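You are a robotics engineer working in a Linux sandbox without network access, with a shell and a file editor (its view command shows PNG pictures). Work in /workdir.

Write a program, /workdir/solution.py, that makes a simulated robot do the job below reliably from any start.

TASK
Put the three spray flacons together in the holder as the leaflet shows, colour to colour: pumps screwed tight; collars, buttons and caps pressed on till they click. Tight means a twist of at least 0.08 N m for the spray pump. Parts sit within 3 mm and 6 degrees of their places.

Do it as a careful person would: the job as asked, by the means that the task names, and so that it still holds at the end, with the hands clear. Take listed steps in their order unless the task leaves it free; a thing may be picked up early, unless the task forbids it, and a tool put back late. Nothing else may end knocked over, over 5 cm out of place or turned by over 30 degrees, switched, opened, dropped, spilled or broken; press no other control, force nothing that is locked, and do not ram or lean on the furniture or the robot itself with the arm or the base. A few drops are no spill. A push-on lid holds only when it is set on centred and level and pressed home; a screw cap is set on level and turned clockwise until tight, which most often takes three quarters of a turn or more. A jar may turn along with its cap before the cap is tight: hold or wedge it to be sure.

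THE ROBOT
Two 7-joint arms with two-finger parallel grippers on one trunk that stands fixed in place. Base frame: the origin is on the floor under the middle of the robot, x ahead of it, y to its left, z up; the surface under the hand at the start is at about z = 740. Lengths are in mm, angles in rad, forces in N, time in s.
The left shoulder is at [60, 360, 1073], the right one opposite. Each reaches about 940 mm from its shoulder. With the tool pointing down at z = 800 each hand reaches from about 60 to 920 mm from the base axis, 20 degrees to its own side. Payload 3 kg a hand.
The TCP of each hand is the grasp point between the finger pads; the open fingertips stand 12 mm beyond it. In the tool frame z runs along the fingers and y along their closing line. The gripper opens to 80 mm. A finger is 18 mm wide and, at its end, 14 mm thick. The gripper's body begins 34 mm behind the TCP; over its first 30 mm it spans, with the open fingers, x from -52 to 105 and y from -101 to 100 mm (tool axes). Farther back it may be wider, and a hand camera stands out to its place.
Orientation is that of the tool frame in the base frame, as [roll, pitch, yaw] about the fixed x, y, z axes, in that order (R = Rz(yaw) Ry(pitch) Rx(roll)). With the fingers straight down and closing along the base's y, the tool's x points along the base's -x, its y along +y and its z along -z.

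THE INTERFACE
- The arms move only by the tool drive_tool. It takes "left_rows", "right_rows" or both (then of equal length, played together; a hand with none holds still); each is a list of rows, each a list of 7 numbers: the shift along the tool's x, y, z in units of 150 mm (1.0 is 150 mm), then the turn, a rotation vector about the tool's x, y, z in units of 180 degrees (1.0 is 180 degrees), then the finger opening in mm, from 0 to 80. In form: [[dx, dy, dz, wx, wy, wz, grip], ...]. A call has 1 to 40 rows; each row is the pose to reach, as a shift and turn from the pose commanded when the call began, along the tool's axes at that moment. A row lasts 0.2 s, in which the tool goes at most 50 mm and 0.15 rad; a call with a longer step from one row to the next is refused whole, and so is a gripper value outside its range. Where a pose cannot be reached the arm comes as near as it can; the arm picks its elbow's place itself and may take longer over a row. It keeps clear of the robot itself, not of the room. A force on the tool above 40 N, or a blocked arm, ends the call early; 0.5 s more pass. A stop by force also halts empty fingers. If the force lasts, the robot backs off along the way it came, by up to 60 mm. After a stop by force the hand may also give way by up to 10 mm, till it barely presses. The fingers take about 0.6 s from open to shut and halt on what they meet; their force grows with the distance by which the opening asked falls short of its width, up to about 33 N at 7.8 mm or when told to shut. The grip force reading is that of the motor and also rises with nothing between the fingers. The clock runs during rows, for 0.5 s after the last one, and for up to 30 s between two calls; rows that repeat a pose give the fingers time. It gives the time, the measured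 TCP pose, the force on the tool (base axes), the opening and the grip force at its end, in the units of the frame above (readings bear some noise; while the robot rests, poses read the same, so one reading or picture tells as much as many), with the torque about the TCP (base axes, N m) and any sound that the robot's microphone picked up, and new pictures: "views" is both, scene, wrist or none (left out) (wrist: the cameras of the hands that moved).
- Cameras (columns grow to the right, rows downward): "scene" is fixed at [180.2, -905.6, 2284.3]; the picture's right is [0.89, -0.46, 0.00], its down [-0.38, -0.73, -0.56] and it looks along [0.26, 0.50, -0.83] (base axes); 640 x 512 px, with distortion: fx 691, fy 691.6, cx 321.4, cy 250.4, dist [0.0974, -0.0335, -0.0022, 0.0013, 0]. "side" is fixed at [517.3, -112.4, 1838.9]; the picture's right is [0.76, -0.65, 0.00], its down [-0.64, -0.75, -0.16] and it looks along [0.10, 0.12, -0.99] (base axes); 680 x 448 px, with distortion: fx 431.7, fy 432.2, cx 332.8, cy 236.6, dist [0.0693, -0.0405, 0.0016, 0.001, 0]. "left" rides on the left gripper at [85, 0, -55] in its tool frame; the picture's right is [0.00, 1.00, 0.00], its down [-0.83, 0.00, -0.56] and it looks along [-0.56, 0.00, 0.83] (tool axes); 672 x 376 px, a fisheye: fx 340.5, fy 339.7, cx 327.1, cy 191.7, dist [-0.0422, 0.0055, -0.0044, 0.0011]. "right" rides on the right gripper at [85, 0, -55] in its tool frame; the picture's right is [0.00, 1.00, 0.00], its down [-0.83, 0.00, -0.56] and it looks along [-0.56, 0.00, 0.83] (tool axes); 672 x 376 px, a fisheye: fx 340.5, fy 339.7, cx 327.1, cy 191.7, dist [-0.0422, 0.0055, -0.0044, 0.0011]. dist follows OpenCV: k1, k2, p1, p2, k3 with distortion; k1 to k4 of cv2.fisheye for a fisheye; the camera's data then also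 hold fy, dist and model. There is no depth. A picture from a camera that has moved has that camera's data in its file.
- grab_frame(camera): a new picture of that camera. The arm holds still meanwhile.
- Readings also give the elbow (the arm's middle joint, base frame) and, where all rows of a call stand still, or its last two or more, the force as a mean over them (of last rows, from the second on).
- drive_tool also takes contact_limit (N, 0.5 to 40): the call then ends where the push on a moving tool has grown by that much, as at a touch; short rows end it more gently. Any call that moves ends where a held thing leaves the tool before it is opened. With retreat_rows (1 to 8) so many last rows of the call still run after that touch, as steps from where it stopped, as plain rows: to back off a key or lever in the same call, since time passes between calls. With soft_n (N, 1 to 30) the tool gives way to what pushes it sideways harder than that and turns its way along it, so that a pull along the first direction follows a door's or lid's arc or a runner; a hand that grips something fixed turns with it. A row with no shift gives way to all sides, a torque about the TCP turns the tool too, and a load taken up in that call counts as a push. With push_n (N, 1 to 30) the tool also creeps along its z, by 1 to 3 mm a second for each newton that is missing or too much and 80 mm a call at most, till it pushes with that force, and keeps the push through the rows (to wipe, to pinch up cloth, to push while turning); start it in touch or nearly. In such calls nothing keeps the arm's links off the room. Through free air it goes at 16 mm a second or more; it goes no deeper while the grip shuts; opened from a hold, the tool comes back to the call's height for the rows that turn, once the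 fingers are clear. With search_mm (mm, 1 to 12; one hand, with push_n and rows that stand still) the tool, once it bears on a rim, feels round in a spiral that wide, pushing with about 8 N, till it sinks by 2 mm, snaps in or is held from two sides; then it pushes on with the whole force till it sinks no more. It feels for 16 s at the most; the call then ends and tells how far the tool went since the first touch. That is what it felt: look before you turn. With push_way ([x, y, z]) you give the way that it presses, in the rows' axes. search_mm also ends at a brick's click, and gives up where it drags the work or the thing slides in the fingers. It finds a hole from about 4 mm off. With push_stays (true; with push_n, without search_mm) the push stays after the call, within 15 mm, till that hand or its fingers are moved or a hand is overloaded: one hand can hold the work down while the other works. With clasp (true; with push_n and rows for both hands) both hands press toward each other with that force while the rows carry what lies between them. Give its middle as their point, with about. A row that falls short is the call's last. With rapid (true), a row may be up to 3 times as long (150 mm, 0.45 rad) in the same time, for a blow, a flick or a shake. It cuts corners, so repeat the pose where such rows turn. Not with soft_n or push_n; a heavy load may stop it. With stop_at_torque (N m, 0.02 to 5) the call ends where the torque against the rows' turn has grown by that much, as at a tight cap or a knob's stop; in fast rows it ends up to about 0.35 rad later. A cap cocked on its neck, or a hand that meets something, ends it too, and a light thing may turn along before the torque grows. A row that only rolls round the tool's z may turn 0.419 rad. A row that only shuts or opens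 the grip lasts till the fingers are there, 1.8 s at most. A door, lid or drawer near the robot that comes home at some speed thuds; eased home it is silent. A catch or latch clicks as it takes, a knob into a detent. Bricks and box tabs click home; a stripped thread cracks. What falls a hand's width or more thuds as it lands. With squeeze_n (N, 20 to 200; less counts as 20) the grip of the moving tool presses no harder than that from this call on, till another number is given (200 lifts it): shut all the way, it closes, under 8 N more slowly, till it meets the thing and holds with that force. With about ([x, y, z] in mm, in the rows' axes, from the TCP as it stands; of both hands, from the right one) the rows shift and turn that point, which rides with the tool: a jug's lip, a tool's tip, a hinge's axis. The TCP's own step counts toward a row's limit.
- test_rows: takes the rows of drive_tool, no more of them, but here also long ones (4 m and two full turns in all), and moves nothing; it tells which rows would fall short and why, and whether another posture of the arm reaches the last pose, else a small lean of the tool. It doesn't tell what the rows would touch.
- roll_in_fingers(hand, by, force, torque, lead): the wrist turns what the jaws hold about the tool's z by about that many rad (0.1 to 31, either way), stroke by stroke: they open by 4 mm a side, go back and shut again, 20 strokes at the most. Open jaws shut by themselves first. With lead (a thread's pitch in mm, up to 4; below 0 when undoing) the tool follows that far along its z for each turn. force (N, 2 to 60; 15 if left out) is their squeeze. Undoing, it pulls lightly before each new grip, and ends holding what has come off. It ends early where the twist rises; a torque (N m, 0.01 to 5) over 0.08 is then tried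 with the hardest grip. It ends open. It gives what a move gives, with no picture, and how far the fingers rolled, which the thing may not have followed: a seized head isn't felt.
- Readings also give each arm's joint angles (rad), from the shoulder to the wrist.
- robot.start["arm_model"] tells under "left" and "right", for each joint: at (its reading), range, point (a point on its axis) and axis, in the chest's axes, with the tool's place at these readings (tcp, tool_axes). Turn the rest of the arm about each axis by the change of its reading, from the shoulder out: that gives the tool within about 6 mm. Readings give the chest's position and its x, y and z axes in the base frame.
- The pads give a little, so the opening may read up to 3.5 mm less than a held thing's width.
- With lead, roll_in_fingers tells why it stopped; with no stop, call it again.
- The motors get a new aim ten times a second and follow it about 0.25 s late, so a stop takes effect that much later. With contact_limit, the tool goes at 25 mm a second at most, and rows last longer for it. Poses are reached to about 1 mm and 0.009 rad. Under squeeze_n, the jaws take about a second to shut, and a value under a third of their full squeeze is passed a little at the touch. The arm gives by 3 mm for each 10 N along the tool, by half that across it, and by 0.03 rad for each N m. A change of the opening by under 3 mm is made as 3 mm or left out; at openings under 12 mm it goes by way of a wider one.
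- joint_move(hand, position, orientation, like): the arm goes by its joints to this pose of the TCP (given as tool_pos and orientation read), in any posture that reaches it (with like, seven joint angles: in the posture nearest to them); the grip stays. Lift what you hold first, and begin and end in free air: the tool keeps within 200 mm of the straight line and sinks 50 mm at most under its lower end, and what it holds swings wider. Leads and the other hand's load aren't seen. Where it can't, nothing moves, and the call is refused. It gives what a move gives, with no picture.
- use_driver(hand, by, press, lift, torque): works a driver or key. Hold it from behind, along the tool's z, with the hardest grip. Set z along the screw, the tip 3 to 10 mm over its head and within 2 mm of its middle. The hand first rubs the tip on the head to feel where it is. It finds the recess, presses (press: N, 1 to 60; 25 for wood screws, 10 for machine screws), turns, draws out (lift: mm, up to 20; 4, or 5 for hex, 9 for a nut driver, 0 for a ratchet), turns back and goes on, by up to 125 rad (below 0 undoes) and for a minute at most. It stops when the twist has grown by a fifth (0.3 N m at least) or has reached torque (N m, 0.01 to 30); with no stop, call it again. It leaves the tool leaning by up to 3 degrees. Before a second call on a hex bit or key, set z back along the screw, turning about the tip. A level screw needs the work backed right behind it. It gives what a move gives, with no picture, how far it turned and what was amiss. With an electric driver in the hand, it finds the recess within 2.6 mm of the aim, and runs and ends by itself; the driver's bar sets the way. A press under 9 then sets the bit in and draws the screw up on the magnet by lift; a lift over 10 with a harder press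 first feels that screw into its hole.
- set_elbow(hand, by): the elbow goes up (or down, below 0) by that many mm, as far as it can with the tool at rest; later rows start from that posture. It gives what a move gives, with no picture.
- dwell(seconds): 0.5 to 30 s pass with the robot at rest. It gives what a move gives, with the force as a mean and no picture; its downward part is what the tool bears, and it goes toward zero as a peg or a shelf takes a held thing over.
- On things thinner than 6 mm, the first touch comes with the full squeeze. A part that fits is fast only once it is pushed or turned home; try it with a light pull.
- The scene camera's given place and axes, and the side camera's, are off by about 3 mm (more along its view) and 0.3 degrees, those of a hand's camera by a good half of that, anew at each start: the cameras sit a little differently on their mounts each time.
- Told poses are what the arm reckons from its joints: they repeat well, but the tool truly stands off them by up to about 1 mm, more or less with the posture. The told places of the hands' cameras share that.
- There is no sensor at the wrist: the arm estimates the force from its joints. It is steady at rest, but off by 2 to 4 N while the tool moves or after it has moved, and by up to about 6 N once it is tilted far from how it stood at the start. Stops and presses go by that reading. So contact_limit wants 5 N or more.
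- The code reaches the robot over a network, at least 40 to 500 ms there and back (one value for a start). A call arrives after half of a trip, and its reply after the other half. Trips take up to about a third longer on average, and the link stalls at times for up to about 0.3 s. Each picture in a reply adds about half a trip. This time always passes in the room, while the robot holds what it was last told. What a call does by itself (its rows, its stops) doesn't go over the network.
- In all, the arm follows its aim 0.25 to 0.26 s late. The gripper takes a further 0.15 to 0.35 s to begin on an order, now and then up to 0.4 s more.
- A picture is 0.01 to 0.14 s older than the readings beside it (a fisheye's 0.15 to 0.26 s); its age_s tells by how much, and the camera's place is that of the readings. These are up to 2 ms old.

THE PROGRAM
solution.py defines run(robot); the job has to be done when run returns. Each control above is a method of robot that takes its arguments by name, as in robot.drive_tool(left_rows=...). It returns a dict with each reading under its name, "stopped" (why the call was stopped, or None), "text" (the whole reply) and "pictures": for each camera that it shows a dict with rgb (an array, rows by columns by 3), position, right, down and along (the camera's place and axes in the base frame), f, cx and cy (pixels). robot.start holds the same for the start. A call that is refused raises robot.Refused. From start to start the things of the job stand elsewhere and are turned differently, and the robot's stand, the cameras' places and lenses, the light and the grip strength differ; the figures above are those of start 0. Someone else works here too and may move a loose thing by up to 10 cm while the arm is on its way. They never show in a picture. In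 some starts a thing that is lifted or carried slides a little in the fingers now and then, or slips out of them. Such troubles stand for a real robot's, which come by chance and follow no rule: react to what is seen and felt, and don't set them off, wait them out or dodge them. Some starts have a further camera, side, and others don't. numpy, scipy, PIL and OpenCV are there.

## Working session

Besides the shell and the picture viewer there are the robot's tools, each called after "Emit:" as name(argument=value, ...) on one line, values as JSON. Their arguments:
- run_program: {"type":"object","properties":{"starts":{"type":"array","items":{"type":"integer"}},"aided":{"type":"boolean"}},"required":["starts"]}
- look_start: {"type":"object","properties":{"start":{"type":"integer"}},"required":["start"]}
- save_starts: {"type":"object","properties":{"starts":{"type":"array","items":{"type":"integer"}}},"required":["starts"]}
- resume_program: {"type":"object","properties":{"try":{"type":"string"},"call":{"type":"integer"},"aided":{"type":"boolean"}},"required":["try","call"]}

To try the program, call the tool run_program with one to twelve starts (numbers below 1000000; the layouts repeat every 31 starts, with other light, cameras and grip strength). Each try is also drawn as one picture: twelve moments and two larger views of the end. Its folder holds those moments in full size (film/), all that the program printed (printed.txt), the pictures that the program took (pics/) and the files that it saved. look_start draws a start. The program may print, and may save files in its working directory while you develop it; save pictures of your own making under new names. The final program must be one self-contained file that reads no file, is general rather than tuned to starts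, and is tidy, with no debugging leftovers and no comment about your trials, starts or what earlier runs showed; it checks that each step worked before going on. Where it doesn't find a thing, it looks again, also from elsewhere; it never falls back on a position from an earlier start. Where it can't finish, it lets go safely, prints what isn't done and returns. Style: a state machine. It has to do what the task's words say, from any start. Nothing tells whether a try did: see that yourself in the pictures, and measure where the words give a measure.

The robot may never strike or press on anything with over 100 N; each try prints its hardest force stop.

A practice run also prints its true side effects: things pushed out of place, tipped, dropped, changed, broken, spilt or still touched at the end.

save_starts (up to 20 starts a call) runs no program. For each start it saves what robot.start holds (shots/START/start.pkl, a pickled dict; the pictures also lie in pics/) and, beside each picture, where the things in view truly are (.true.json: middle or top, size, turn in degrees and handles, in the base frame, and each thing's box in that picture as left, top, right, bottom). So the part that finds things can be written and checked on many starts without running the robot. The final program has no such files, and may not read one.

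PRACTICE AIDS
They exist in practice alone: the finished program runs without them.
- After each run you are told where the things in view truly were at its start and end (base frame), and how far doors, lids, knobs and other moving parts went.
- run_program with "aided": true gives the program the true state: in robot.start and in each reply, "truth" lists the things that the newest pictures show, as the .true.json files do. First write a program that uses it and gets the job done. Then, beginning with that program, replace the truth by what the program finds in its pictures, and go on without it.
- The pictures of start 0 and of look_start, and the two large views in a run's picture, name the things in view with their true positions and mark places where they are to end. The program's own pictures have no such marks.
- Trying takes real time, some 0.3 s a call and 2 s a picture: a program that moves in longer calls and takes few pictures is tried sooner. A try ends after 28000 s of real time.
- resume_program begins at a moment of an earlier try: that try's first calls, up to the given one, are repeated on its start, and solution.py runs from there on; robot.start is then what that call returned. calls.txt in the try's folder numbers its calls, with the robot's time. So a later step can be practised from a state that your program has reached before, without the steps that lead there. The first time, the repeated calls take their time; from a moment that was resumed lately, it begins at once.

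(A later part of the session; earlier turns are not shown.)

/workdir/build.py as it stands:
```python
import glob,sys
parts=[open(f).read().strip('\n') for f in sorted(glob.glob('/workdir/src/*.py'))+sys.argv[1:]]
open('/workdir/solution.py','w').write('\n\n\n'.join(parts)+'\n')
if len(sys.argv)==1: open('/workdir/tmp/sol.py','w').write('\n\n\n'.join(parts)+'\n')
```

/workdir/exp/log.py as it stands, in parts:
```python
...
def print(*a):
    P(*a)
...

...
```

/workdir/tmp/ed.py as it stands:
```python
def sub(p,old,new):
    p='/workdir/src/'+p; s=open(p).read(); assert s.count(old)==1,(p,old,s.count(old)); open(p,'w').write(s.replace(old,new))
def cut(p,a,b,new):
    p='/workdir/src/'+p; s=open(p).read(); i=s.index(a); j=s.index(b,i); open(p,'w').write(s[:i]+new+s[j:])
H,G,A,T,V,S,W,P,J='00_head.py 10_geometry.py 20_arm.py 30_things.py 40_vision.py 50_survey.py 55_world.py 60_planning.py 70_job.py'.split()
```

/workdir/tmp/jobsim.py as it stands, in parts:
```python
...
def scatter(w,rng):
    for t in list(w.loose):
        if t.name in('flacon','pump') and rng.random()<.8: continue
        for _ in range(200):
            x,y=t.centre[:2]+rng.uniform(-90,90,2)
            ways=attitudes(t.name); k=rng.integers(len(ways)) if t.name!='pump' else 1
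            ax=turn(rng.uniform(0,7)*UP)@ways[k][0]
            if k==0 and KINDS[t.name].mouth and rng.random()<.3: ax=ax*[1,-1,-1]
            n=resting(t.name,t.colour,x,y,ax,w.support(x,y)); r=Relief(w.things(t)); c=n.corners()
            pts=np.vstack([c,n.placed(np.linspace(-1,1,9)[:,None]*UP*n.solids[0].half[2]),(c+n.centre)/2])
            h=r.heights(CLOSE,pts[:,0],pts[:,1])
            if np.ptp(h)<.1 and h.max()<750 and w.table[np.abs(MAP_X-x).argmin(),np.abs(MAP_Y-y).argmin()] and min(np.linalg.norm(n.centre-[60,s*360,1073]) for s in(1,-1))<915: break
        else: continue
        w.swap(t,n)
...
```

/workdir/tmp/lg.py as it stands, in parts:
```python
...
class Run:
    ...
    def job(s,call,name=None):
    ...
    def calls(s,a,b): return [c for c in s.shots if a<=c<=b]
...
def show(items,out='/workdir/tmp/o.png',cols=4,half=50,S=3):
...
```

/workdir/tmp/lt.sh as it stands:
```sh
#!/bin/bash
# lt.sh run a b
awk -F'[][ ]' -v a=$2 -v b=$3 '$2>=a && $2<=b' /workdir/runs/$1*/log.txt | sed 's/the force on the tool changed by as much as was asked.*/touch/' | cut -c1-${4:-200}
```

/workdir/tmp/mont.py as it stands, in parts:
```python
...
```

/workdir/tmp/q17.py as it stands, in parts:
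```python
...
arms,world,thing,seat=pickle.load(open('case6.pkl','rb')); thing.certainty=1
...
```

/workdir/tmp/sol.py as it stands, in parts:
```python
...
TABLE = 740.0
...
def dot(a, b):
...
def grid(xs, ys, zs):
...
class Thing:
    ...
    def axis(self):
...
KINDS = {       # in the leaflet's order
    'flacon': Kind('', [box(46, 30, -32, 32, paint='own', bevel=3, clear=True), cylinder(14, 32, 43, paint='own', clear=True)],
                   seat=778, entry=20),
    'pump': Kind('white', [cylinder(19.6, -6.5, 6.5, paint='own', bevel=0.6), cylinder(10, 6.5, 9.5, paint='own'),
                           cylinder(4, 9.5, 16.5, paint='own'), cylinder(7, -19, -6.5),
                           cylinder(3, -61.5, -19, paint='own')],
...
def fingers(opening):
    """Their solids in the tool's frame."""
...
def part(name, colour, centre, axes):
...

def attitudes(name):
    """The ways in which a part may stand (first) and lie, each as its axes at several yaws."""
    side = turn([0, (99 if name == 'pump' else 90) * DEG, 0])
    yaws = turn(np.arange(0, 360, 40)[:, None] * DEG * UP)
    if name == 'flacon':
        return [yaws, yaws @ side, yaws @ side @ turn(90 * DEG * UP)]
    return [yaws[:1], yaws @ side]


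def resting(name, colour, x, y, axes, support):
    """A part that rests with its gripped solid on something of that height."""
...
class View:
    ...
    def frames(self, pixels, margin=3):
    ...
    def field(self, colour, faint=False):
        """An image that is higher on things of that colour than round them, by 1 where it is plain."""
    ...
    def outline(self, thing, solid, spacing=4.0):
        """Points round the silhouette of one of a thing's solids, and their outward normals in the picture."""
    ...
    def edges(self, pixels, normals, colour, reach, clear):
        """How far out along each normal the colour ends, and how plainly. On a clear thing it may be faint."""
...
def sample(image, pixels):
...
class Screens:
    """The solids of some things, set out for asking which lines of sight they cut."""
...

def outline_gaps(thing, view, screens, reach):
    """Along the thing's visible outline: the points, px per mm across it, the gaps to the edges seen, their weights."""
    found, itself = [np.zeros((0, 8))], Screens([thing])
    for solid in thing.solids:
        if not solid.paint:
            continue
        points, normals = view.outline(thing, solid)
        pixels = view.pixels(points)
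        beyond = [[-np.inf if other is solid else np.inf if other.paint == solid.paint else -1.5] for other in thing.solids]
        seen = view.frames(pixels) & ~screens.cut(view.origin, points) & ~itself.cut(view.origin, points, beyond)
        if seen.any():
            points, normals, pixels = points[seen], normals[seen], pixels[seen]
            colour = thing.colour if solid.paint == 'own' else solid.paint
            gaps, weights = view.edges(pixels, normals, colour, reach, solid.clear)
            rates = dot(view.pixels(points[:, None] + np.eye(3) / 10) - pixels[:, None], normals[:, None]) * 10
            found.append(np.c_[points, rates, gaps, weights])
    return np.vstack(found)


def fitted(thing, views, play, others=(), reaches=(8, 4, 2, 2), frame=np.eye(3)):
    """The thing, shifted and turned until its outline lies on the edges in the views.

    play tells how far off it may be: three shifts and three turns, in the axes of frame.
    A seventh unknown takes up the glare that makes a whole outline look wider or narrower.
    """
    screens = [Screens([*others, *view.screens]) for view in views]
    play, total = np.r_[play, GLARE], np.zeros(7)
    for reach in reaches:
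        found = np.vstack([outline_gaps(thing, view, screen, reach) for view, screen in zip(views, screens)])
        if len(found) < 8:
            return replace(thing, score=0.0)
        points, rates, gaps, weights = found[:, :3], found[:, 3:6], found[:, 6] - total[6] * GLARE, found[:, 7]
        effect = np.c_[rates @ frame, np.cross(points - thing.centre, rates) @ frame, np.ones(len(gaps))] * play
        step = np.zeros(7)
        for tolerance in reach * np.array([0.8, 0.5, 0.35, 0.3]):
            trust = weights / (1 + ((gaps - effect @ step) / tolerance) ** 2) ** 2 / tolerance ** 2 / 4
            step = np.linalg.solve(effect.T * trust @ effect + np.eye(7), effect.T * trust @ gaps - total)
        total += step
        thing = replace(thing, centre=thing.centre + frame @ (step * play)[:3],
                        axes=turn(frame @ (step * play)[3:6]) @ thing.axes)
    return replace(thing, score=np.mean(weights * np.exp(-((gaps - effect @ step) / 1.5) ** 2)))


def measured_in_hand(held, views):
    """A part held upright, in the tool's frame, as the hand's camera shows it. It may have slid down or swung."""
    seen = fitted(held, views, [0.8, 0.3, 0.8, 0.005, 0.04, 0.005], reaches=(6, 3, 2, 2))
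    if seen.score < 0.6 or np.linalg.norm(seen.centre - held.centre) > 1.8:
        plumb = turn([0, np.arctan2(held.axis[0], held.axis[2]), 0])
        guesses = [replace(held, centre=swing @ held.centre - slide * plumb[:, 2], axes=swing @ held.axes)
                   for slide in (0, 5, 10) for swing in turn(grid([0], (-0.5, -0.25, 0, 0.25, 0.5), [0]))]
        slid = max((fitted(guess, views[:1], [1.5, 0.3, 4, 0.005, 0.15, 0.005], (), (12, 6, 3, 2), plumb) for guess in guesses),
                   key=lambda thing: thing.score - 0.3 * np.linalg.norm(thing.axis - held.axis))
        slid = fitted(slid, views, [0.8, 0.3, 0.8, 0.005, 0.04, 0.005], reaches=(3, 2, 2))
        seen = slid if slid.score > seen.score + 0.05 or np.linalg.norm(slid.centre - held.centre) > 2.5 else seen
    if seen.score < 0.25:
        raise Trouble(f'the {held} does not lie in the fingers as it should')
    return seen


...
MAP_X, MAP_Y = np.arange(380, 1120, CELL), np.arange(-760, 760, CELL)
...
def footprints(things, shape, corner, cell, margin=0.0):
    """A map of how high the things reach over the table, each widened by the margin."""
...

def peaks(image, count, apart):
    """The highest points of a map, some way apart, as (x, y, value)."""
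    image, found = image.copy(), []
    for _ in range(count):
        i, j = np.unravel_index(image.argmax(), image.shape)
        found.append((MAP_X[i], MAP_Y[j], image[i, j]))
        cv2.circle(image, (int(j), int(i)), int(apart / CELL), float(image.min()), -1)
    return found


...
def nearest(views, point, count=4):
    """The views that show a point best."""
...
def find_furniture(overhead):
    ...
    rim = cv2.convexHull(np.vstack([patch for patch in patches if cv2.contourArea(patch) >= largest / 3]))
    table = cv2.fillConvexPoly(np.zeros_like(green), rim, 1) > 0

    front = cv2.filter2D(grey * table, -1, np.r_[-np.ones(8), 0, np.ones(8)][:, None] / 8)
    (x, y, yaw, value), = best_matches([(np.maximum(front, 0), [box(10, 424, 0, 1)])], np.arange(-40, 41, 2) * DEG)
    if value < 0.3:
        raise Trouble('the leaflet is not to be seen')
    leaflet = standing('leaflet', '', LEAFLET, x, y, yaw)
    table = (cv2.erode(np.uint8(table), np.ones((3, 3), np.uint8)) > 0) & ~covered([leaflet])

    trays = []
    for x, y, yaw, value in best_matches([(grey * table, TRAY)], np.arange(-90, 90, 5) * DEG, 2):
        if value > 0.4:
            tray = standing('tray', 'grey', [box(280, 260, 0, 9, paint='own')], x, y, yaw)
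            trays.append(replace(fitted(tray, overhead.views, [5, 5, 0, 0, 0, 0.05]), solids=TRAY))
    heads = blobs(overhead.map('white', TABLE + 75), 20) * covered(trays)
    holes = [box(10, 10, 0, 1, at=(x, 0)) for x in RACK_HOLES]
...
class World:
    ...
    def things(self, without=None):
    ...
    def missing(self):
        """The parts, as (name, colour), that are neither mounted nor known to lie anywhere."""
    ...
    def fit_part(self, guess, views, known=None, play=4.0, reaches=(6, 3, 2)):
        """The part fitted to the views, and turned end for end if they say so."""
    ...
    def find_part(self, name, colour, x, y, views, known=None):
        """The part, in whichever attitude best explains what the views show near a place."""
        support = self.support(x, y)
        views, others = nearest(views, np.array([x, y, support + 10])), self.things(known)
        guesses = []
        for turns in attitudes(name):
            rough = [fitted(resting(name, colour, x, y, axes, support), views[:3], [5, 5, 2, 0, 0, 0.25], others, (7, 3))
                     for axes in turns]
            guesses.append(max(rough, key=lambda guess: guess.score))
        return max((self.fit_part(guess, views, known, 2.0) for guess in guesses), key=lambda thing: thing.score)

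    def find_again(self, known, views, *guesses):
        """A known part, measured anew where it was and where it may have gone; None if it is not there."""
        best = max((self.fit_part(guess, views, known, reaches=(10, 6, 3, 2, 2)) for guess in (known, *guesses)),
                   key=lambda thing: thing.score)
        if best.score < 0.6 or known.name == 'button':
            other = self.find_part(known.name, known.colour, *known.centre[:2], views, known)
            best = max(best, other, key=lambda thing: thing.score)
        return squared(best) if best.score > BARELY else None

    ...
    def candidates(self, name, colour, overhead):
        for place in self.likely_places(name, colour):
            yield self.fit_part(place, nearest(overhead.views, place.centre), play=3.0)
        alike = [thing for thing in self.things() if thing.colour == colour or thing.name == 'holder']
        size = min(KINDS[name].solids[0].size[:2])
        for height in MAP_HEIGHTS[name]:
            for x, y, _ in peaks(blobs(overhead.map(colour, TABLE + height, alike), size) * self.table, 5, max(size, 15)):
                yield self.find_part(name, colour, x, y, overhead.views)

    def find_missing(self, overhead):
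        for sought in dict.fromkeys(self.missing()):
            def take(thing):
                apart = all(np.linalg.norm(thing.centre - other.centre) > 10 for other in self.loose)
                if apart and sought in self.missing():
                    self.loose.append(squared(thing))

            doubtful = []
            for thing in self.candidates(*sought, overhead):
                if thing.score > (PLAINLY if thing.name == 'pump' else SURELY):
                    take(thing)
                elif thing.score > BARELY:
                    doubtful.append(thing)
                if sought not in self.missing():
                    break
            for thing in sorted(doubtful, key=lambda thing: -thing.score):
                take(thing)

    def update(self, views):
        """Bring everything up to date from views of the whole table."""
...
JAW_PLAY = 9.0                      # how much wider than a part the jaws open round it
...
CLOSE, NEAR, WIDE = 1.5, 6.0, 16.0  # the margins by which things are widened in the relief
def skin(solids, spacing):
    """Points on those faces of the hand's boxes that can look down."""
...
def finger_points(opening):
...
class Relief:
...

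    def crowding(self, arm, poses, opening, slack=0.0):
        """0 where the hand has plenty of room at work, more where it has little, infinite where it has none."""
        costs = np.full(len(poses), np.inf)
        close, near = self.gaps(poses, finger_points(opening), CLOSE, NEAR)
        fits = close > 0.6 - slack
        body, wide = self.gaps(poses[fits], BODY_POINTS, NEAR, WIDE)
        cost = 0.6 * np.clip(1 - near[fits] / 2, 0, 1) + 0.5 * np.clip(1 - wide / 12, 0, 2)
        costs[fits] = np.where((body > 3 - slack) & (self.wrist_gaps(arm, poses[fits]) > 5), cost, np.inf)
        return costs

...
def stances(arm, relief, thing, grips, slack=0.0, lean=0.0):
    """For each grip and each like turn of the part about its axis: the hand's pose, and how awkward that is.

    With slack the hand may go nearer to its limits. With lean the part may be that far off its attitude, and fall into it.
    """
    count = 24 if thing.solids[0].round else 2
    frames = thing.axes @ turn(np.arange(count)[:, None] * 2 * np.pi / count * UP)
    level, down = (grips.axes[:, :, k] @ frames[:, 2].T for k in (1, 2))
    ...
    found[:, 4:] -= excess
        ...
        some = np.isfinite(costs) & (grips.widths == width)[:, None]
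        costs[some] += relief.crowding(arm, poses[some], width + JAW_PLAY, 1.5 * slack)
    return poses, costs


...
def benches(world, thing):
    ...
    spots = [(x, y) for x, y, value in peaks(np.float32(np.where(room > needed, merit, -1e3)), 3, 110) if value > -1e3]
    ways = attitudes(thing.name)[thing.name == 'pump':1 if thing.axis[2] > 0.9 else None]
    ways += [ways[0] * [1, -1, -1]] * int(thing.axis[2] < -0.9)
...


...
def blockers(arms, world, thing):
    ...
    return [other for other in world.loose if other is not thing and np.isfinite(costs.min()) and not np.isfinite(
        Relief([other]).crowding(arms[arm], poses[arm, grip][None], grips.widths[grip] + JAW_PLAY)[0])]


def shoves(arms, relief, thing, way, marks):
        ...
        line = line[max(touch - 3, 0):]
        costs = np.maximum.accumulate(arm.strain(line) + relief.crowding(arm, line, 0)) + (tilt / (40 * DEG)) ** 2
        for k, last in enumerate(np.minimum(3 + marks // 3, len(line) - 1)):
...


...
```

```bash
cd /workdir/tmp; cat sv.py; cat > e11.py <<'EOF'
from ed import *
cut(V,"def outline_gaps(","def fitted(",'''def visible_outlines(thing, view, screens):
    """For each painted solid of a thing: the solid, its colour, and the points and normals of what shows of its outline."""
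    itself = Screens([thing])
    for solid in filter(lambda solid: solid.paint, thing.solids):
        points, normals = view.outline(thing, solid)
        beyond = [[-np.inf if other is solid else np.inf if other.paint == solid.paint else -1.5] for other in thing.solids]
        seen = view.frames(view.pixels(points)) & ~screens.cut(view.origin, points) & ~itself.cut(view.origin, points, beyond)
        if seen.any():
            yield solid, thing.colour if solid.paint == 'own' else solid.paint, points[seen], normals[seen]


def outline_gaps(thing, view, screens, reach):
    """Along the thing's visible outline: the points, px per mm across it, the gaps to the edges seen, their weights."""
    found = [np.zeros((0, 8))]
    for solid, colour, points, normals in visible_outlines(thing, view, screens):
        pixels = view.pixels(points)
        gaps, weights = view.edges(pixels, normals, colour, reach, solid.clear)
        rates = dot(view.pixels(points[:, None] + np.eye(3) / 10) - pixels[:, None], normals[:, None]) * 10
        found.append(np.c_[points, rates, gaps, weights])
    return np.vstack(found)


def roughly_placed(guesses, views, others):
    """The guess, shifted by up to about its own width, whose outline best parts its colour from the rest of the views."""
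    screens, step = [Screens([*others, *view.screens]) for view in views], min(guesses[0].solids[0].size) / 5
    shifts, placed = step * grid(range(-5, 6), range(-5, 6), [0]), []
    for thing in guesses:
        contrasts = [np.zeros((len(shifts), 5))]
        for view, screen in zip(views, screens):
            for solid, colour, points, normals in visible_outlines(thing, view, screen):
                pixels = view.pixels(points[::2] + shifts[:, None])
                reach = min(step, solid.half.min()) * view.focal[0] / np.linalg.norm(thing.centre - view.origin)
                inside, outside = (sample(view.field(colour), pixels + side * reach * normals[::2]) for side in (-1, 1))
                contrasts.append(np.clip(inside - outside, 0, 1))
        scores = np.hstack(contrasts).mean(1)
        placed.append(replace(thing, centre=thing.centre + shifts[scores.argmax()], score=scores.max()))
    return max(placed, key=lambda thing: thing.score)


''')
sub(V,"seen = slid if slid.score > seen.score + 0.05 or np.linalg.norm(slid.centre - held.centre) > 2.5 else seen","seen = slid if slid.score > seen.score + 0.1 else seen")
sub(T,'''def attitudes(name):
    """The ways in which a part may stand (first) and lie, each as its axes at several yaws."""''','''def attitudes(name, step):
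    """The ways in which a part may stand (first) and lie, each as its axes at yaws that many degrees apart."""''')
sub(T,"np.arange(0, 360, 40)[:, None]","np.arange(0, 360, step)[:, None]")
sub(P,"ways = attitudes(thing.name)[","ways = attitudes(thing.name, 40)[")
cut(W,"        guesses = []\n        for turns in attitudes(name):","    def find_again(",'''        guesses = [roughly_placed([resting(name, colour, x, y, axes, support) for axes in turns], views[:3], others)
                   for turns in attitudes(name, 16)]
        return max((self.fit_part(guess, views, known, reaches=(8, 4, 2, 2)) for guess in guesses), key=lambda thing: thing.score)

''')
sub(P,'''    def crowding(self, arm, poses, opening, slack=0.0):
        """0 where the hand has plenty of room at work, more where it has little, infinite where it has none."""
        costs = np.full(len(poses), np.inf)
        close, near = self.gaps(poses, finger_points(opening), CLOSE, NEAR)
''','''    def crowding(self, arm, poses, width, slack=0.0):
        """0 where the hand has plenty of room to grip a part that wide, more where it has little, infinite where it has none."""
        costs = np.full(len(poses), np.inf)
        close, near = self.gaps(poses, np.vstack([finger_points(width + JAW_PLAY), skin(fingers(width + 2.5)[:2], 9)]), CLOSE, NEAR)
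''')
sub(P,"relief.crowding(arm, poses[some], width + JAW_PLAY, 1.5 * slack)","relief.crowding(arm, poses[some], width, 1.5 * slack)")
sub(P,"grips.widths[grip] + JAW_PLAY)[0])]","grips.widths[grip])[0])]")
sub(P,"relief.crowding(arm, line, 0))","relief.crowding(arm, line, -5))")
EOF
python e11.py; sed -i 's/attitudes(t.name)/attitudes(t.name,40)/' jobsim.py; cd ..; python build.py
```

```text
# replay the first survey of runs and compare with the truth of the saved start
import sys,time,json
from lg import *
for name in sys.argv[1:]:
    r=Run(name); cs=[c for c in sorted(r.shots) if r.shots[c]['state']=='survey'][:8]; views=[r.view(c) for c in cs]
    s=int(r.dir.split('start')[-1]); th={}
    for f in glob.glob(f'/workdir/shots/{s%31}/pics/*.true.json'):
        for t in json.load(open(f))['things']: th[(t['name'],tuple(t['centre']))]=t
    w=World(); t0=time.time()
    try: w.update(views)
    except Trouble as e: print(name,e); continue
    out=[]
    for t in w.loose:
        m=t.placed(np.array([0,0,{'flacon':5.5,'pump':-22.5}.get(t.name,0)]))
        x=min([x for x in th.values() if x['name'].split()[-1]==t.name],key=lambda x:np.linalg.norm(m-x['centre']))
        e=np.linalg.norm(m-x['centre']); bad=e>5 or (x['tilt']>45)!=(abs(t.axis[2])<.7) or t.axis[2]<-.7
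        out.append('%s%s %.0f/%.2f'%('!!'*bool(bad),t.name[:2],e,t.score))
    print(name,'%.0fs'%(time.time()-t0),'missing',w.missing(),'holder %.2f'%w.holder.score,[f.name for f in w.furniture],*out,flush=True)
```

```bash
cd /workdir/tmp; cat > sv2.py <<'EOF'
# replay surveys: python sv2.py first|later [runs]
import sys,time,json
from lg import *
from multiprocessing import Pool
np.set_printoptions(precision=0)
def fresh(j):
    for t in j.world.loose: t.solids=KINDS[t.name].solids
    return j
def judge(t,th):
    m=t.placed(np.array([0,0,{'flacon':5.5,'pump':-22.5}.get(t.name,0)]))
    c=[x for x in th if x['name'].split()[-1]==t.name]
    if not c: return 99,True,None
    x=min(c,key=lambda x:np.linalg.norm(m-x['centre'])); e=np.linalg.norm(m-x['centre']); tilt=np.degrees(np.arccos(np.clip(t.axis[2],-1,1)))
    return e,e>4 or abs(x['tilt']-tilt)>20,x
def one(name):
    r=Run(name); res=[]; n=0
    for (c,st,_),(c2,_,_) in zip(r.states,r.states[1:]):
        if st!='survey' or (c==0)!=(sys.argv[1]=='first'): continue
        n+=1
        if n>3: break
        cs=r.calls(c+1,c2)[:8]
        if len(cs)<8: continue
        views=[r.view(k) for k in cs]; th=[x for k in cs for x in r.shots[k]['truth'] or []]
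        w=fresh(r.job(c,'survey')).world; t0=time.process_time()
        try: w.update(views)
        except Trouble as e: res.append('%s %d %s'%(name,c,e)); continue
        J=[(t,*judge(t,th)) for t in w.loose]
        res.append('%s %d %.0fs maxerr %.1f minscore %.2f '%(name,c,time.process_time()-t0,max([j[1] for j in J],default=0),min([t.score for t in w.loose],default=1))+(str(w.missing()) if w.missing() else '')+''.join('\n     !! %s %s ax%s sc%.2f ce%.2f vs %s %s'%(t,t.centre,t.axis*10,t.score,t.certainty,x and x['centre'],x and x['tilt']) for t,e,bad,x in J if bad))
        for k in cs: r.shots[k]['shot'].picture.pop('rgb')
    return res
if __name__=='__main__':
    names=sys.argv[2:] or [d.split('/')[-1] for d in sorted(glob.glob('/workdir/runs/02[02-9]*')+glob.glob('/workdir/runs/0[3-9]*')) if glob.glob(d+'/log.pkl.gz')]
    with Pool(2) as p:
        for res in p.imap(one,names):
            for l in res: print(l,flush=True)
EOF
time timeout 570 python sv2.py later
```

```text
020_start14 287 4s maxerr 2.4 minscore 0.73 
     !! gold collar [ 725. -108.  747.] ax[ 0.  0. 10.] sc0.78 ce0.09 vs [723.0, -107.0, 748.0] 180
020_start14 356 3s maxerr 2.3 minscore 0.75 
020_start14 397 4s maxerr 2.3 minscore 0.76 
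020_start21 76 5s maxerr 57.4 minscore 0.54 
     !! black button [ 809. -156.  751.] ax[ -0. -10.  -0.] sc0.65 ce0.00 vs [861.0, -179.0, 753.0] 0
020_start21 508 4s maxerr 57.0 minscore 0.55 
     !! black button [ 809. -157.  751.] ax[ -0. -10.  -0.] sc0.67 ce0.00 vs [861.0, -179.0, 753.0] 0
     !! gold collar [ 699. -189.  753.] ax[ 0.  0. 10.] sc0.73 ce0.03 vs [699.0, -188.0, 754.0] 180
020_start22 38 10s maxerr 1.6 minscore 0.58 
020_start22 76 16s maxerr 1.6 minscore 0.56 
020_start22 114 10s maxerr 1.8 minscore 0.56 
020_start28 342 4s maxerr 2.0 minscore 0.60 
020_start3 216 4s maxerr 2.5 minscore 0.51 
020_start3 463 3s maxerr 1.1 minscore 0.70 
020_start3 600 3s maxerr 0.9 minscore 0.66 
022_start22 165 4s maxerr 1.6 minscore 0.64 
022_start4 483 4s maxerr 2.7 minscore 0.80 
022_start5 83 5s maxerr 900.1 minscore 0.63 
     !! black button [1054.  759.  747.] ax[-10.  -0.   0.] sc0.79 ce0.01 vs [827.0, -112.0, 753.0] 0
022_start5 166 4s maxerr 900.2 minscore 0.61 
     !! black button [1054.  759.  748.] ax[-10.  -0.   0.] sc0.76 ce0.01 vs [827.0, -112.0, 753.0] 0
022_start5 236 4s maxerr 900.2 minscore 0.62 
     !! black button [1054.  759.  747.] ax[-10.  -0.   0.] sc0.75 ce0.02 vs [827.0, -112.0, 753.0] 0
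022_start6 361 3s maxerr 2.1 minscore 0.76 
022_start6 382 3s maxerr 2.1 minscore 0.74 
022_start6 400 3s maxerr 2.0 minscore 0.75 
022_start7 429 4s maxerr 1.4 minscore 0.83 
023_start10 82 5s maxerr 2.1 minscore 0.66 
023_start10 108 6s maxerr 1.8 minscore 0.66 
023_start10 133 6s maxerr 1.9 minscore 0.69 
023_start11 442 4s maxerr 2.4 minscore 0.75 
023_start13 423 4s maxerr 1.6 minscore 0.82 
023_start15 59 6s maxerr 1.6 minscore 0.68 
023_start15 124 6s maxerr 2.1 minscore 0.64 
023_start15 165 6s maxerr 1.7 minscore 0.70 
023_start16 379 4s maxerr 0.9 minscore 0.76 
023_start16 412 4s maxerr 0.7 minscore 0.77 
023_start16 502 4s maxerr 0.9 minscore 0.75 
023_start17 385 4s maxerr 1.8 minscore 0.64 
023_start18 84 5s maxerr 2.3 minscore 0.55 
023_start18 104 4s maxerr 2.2 minscore 0.55 
023_start18 122 4s maxerr 2.4 minscore 0.54 
023_start23 249 4s maxerr 2.1 minscore 0.56 
023_start23 269 3s maxerr 47.5 minscore 0.67 
     !! white pump [749.  49. 772.] ax[ 0.  0. 10.] sc0.67 ce0.00 vs [753.0, 60.0, 795.0] 0
023_start23 287 4s maxerr 47.5 minscore 0.59 
     !! white pump [748.  49. 772.] ax[ 0.  0. 10.] sc0.59 ce0.00 vs [753.0, 60.0, 795.0] 0
023_start5 269 5s maxerr 903.7 minscore 0.72 [('collar', 'gold')]
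     !! black button [1063.  760.  747.] ax[-10.  -0.   0.] sc0.80 ce0.00 vs [827.0, -112.0, 753.0] 0
023_start5 339 5s maxerr 904.1 minscore 0.71 [('collar', 'gold')]
     !! black button [1063.  761.  747.] ax[-10.  -0.   0.] sc0.81 ce0.02 vs [827.0, -112.0, 753.0] 0
023_start5 379 6s maxerr 904.4 minscore 0.72 [('collar', 'gold')]
     !! black button [1063.  761.  748.] ax[-10.  -0.   0.] sc0.74 ce0.03 vs [827.0, -112.0, 753.0] 0
023_start6 372 4s maxerr 1.8 minscore 0.75 
023_start6 541 4s maxerr 0.9 minscore 0.76 
real	1m52.332s
user	3m32.265s
sys	0m2.227s
```

```bash
cd /workdir/tmp; cat > q26.py <<'EOF'
from lg import *
items=[]
for run,c,pos in (('023_start5',40,(1060,760,747)),('020_start21',76,(809,-156,751)),('023_start16',373,None),('023_start23',290,(749,49,772))):
    r=Run(run); j=r.job(c); t=j.thing if pos is None else min(j.world.loose,key=lambda t:np.linalg.norm(t.centre-pos)); print(run,t,t.centre,t.axis,t.score)
    if run=='023_start23': t=part('pump','white',pos,np.eye(3))
    vs=[r.view(k) for k in (r.calls(270,287) if run=='023_start23' else r.calls(0,38))]
    for v in nearest(vs,t.centre): items.append((v,t,j.world.things(t)))
show(items,cols=4,half=40,S=3)
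EOF
python q26.py; sh lt.sh 023_start5 0 40 | grep -i "button\|update"
```

```text
023_start5 black button [1063.66  760.04  746.75] [-1. -0.  0.] 0.8024725045346536
020_start21 black button [ 807.99 -156.42  750.81] [-0.07 -1.   -0.  ] 0.5564050602455243
023_start16 black button [805.45 668.69 746.68] [-0.96 -0.29  0.  ] 0.6051927845963904
023_start23 white pump [748.7   49.02 771.5 ] [0. 0. 1.] 0.6689814829895495
[19 33]   update 13s missing [] holder [740.5 144.3 740.4] -135 0.69
[19 33]       black button [ 839.6 -163.6  753.1] ax[0. 0. 1.] sc0.93 ce0.16
[19 33]       black button [ 825.7 -111.9  753.1] ax[0. 0. 1.] sc0.94 ce0.15
[19 33]       black button [1063.7  760.   746.8] ax[-1. -0.  0.] sc0.80 ce0.00
```

View /workdir/tmp/o.png

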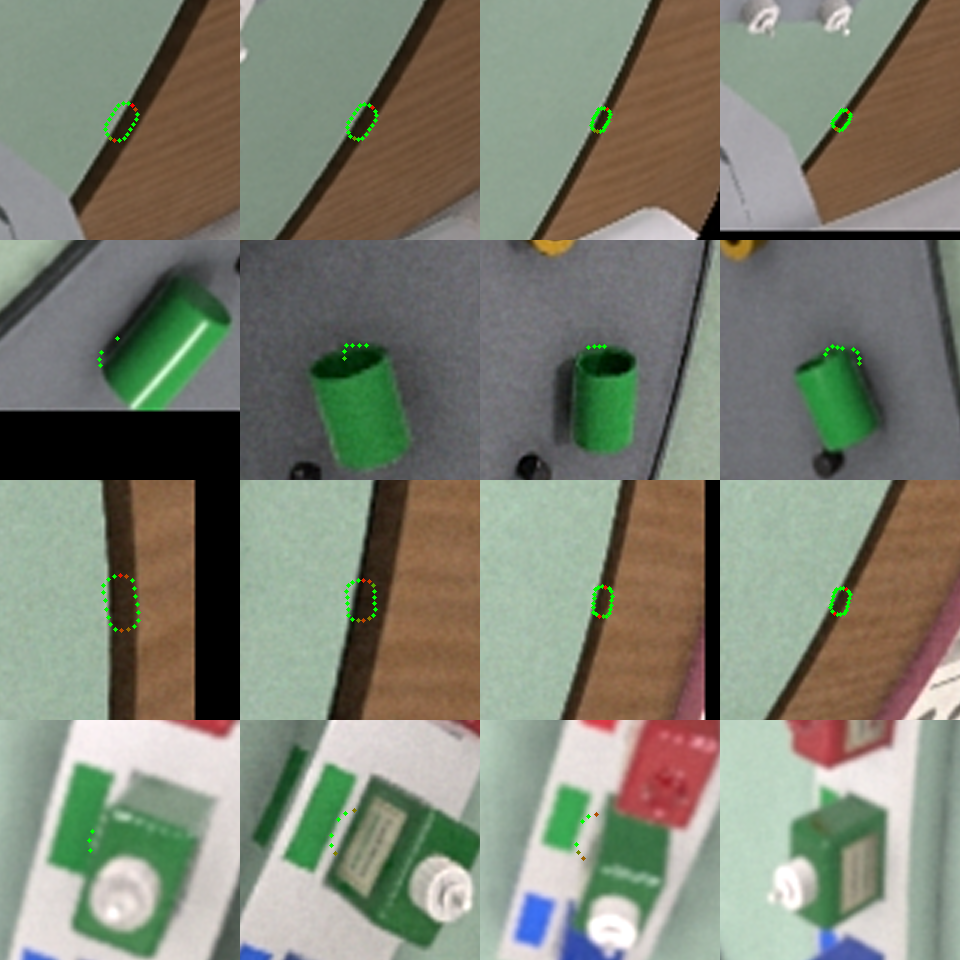

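```bash
cd /workdir/tmp; cat > e12.py <<'EOF'
from ed import *
sub(S,"(cv2.erode(np.uint8(table), np.ones((3, 3), np.uint8)) > 0)","(cv2.erode(np.uint8(table), np.ones((13, 13), np.uint8)) > 0)")
sub(S,'''def peaks(image''','''def cell(point):
    return np.abs(MAP_X - point[0]).argmin(), np.abs(MAP_Y - point[1]).argmin()


def peaks(image''')
sub(W,'''                yield self.find_part(name, colour, x, y, overhead.views)

''','''                thing = self.find_part(name, colour, x, y, overhead.views)
                beneath = TABLE + footprints(self.things(), (1, 1), thing.centre[:2], 1.0)[0, 0]
                if self.table[cell(thing.centre)] and beneath < thing.centre[2]:
                    yield thing

''')
sub(W,"for sought in dict.fromkeys(self.missing()):","for sought in sorted(dict.fromkeys(self.missing()), key=lambda sought: -KINDS[sought[0]].solids[0].size[0]):")
EOF
python e12.py; cd ..; python build.py; cd tmp; time timeout 570 python sv2.py first
```

```text
020_start12 0 17s maxerr 3.1 minscore 0.46 
020_start14 0 10s maxerr 2.4 minscore 0.61 
020_start21 0 10s maxerr 3.0 minscore 0.54 
020_start22 0 10s maxerr 2.4 minscore 0.56 
020_start28 0 11s maxerr 2.0 minscore 0.61 
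020_start3 0 12s maxerr 2.4 minscore 0.52 
022_start1 0 12s maxerr 2.6 minscore 0.58 
022_start12 0 10s maxerr 2.9 minscore 0.51 
022_start2 0 10s maxerr 1.7 minscore 0.59 
022_start22 0 11s maxerr 1.5 minscore 0.59 
022_start4 0 12s maxerr 2.9 minscore 0.67 
022_start5 0 11s maxerr 901.6 minscore 0.63 
     !! black button [1048.  762.  746.] ax[-10.  -3.   0.] sc0.76 ce0.01 vs [827.0, -112.0, 753.0] 0
022_start6 0 12s maxerr 2.0 minscore 0.62 
022_start7 0 11s maxerr 1.8 minscore 0.59 
022_start8 0 12s maxerr 3.2 minscore 0.55 
022_start9 0 11s maxerr 2.4 minscore 0.63 
023_start10 0 13s maxerr 2.1 minscore 0.59 
023_start11 0 11s maxerr 2.8 minscore 0.62 
023_start13 0 14s maxerr 2.2 minscore 0.53 
023_start15 0 11s maxerr 1.8 minscore 0.69 
023_start16 0 13s maxerr 1.5 minscore 0.67 
023_start17 0 12s maxerr 2.9 minscore 0.56 
023_start18 0 14s maxerr 2.2 minscore 0.58 
023_start19 0 12s maxerr 3.1 minscore 0.57 
023_start20 0 13s maxerr 2.6 minscore 0.57 
023_start23 0 20s maxerr 1.8 minscore 0.61 
023_start5 0 14s maxerr 902.6 minscore 0.65 
     !! black button [1050.  763.  746.] ax[-10.  -3.   0.] sc0.79 ce0.01 vs [827.0, -112.0, 753.0] 0
023_start6 0 12s maxerr 2.3 minscore 0.71 
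real	2m56.871s
user	5m40.233s
sys	0m3.355s
```

```bash
cd /workdir/tmp; cat > e13.py <<'EOF'
from ed import *
sub(S,"(cv2.erode(np.uint8(table), np.ones((13, 13), np.uint8)) > 0)","(cv2.erode(np.uint8(table), np.ones((13, 13), np.uint8), borderValue=0) > 0)")
EOF
python e13.py; cd ..; python build.py; cd tmp; python sv2.py first 023_start5 022_start5; python sv2.py later 023_start23 023_start15
cat > fa.py <<'EOF'
# replay every close look at a part: python fa.py [runs]
from sv2 import *
def look(name):
    r=Run(name); res=[]
    for (c,st,_),(c2,st2,_) in zip(r.states,r.states[1:]):
        if st not in('approach','inspect','nudge'): continue
        ks=r.calls(c+1,c2); ks=ks[:1] if st=='inspect' else ks[:2]
        if not ks or not r.shots[ks[0]]['truth']: continue
        j=fresh(r.job(c,st)); t0=time.process_time(); t=j.world.find_again(j.thing,[r.view(k) for k in ks]); th=[x for k in ks for x in r.shots[k]['truth']]
        e0,_,x0=judge(j.thing,th); e,bad,x=judge(t,th) if t else (99,True,x0)
        res.append((j.thing.name,e,t.score if t else 0,time.process_time()-t0,(bad or e>2.6) and '%s %d %s %s was off %.0f -> %s vs %s %s'%(name,c,st,j.thing,e0,t and '%s ax%s sc%.2f'%(t.centre,t.axis*10,t.score),x and x['centre'],x and x['tilt'])))
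        for k in ks: r.shots[k]['shot'].picture.pop('rgb')
    return res
if __name__=='__main__':
    names=sys.argv[1:] or [d.split('/')[-1] for d in sorted(glob.glob('/workdir/runs/02[02-9]*')+glob.glob('/workdir/runs/0[3-9]*')) if glob.glob(d+'/log.pkl.gz')]
    with Pool(2) as p: R=[x for res in p.imap(look,names) for x in res]
    np.set_printoptions(precision=2)
    for n in KINDS:
        S=[r for r in R if r[0]==n]
        print(n,len(S),'err p50,p90',np.percentile([r[1] for r in S],[50,90]),'score p5,p50',np.percentile([r[2] for r in S],[5,50]),'max time %.1f'%max(r[3] for r in S))
        for r in S:
            if r[4]: print('   ',r[4])
EOF
time python fa.py
```

```text
023_start5 0 12s maxerr 1.6 minscore 0.65 
022_start5 0 14s maxerr 1.7 minscore 0.63 
023_start23 249 6s maxerr 2.1 minscore 0.56 
023_start23 269 5s maxerr 47.5 minscore 0.67 
     !! white pump [749.  49. 772.] ax[ 0.  0. 10.] sc0.67 ce0.00 vs [753.0, 60.0, 795.0] 0
023_start23 287 4s maxerr 47.5 minscore 0.59 
     !! white pump [748.  49. 772.] ax[ 0.  0. 10.] sc0.59 ce0.00 vs [753.0, 60.0, 795.0] 0
023_start15 59 7s maxerr 1.6 minscore 0.68 
023_start15 124 6s maxerr 2.1 minscore 0.64 
023_start15 165 6s maxerr 1.7 minscore 0.70 
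flacon 111 err p50,p90 [1.16 2.09] score p5,p50 [0.67 0.78] max time 1.1
    023_start15 193 approach green flacon was off 23 -> [754. 435. 764.] ax[-8. -6. -0.] sc0.73 vs [757.0, 438.0, 764.0] 88
    023_start15 227 approach green flacon was off 24 -> [754. 435. 764.] ax[-8. -6. -0.] sc0.71 vs [757.0, 438.0, 764.0] 88
    023_start23 47 approach green flacon was off 1 -> [684. 358. 775.] ax[ 0.  0. 10.] sc0.66 vs [683.0, 360.0, 783.0] 0
    023_start6 19 approach red flacon was off 1 -> [740. 315. 776.] ax[ 0.  0. 10.] sc0.83 vs [740.0, 317.0, 783.0] 0
pump 73 err p50,p90 [0.94 1.56] score p5,p50 [0.55 0.84] max time 0.8
collar 75 err p50,p90 [0.9  1.36] score p5,p50 [0.69 0.8 ] max time 0.2
button 89 err p50,p90 [1.09 1.73] score p5,p50 [0.63 0.91] max time 0.3
    020_start3 398 inspect black button was off 2 -> [ 695. -478.  746.] ax[-9.  4. -0.] sc0.48 vs [697.0, -473.0, 747.0] 90
    022_start6 353 inspect black button was off 2 -> [ 835. -173.  747.] ax[ 1. 10. -0.] sc0.98 vs [836.0, -171.0, 746.0] 90
    023_start16 373 inspect black button was off 601 -> None vs [818.0, 74.0, 836.0] 0
    023_start16 436 approach black button was off 0 -> [772.  -4. 745.] ax[-10.  -3.   0.] sc0.67 vs [771.0, -1.0, 747.0] 90
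    023_start6 360 inspect black button was off 2 -> [ 835. -173.  747.] ax[ 2. 10. -0.] sc0.98 vs [836.0, -171.0, 746.0] 90
cap 160 err p50,p90 [1.05 1.76] score p5,p50 [0.64 0.8 ] max time 0.3
    022_start2 412 inspect green cap was off 1 -> [ 585. -446.  754.] ax[-6. -8. -0.] sc0.73 vs [584.0, -449.0, 755.0] 90
    022_start22 555 approach blue cap was off 3 -> [603.  -5. 752.] ax[10.  0. -0.] sc0.88 vs [602.0, -5.0, 755.0] 90
    022_start4 476 approach blue cap was off 82 -> None vs [690.0, -210.0, 761.0] 90
real	0m39.216s
user	1m11.313s
sys	0m4.483s
```

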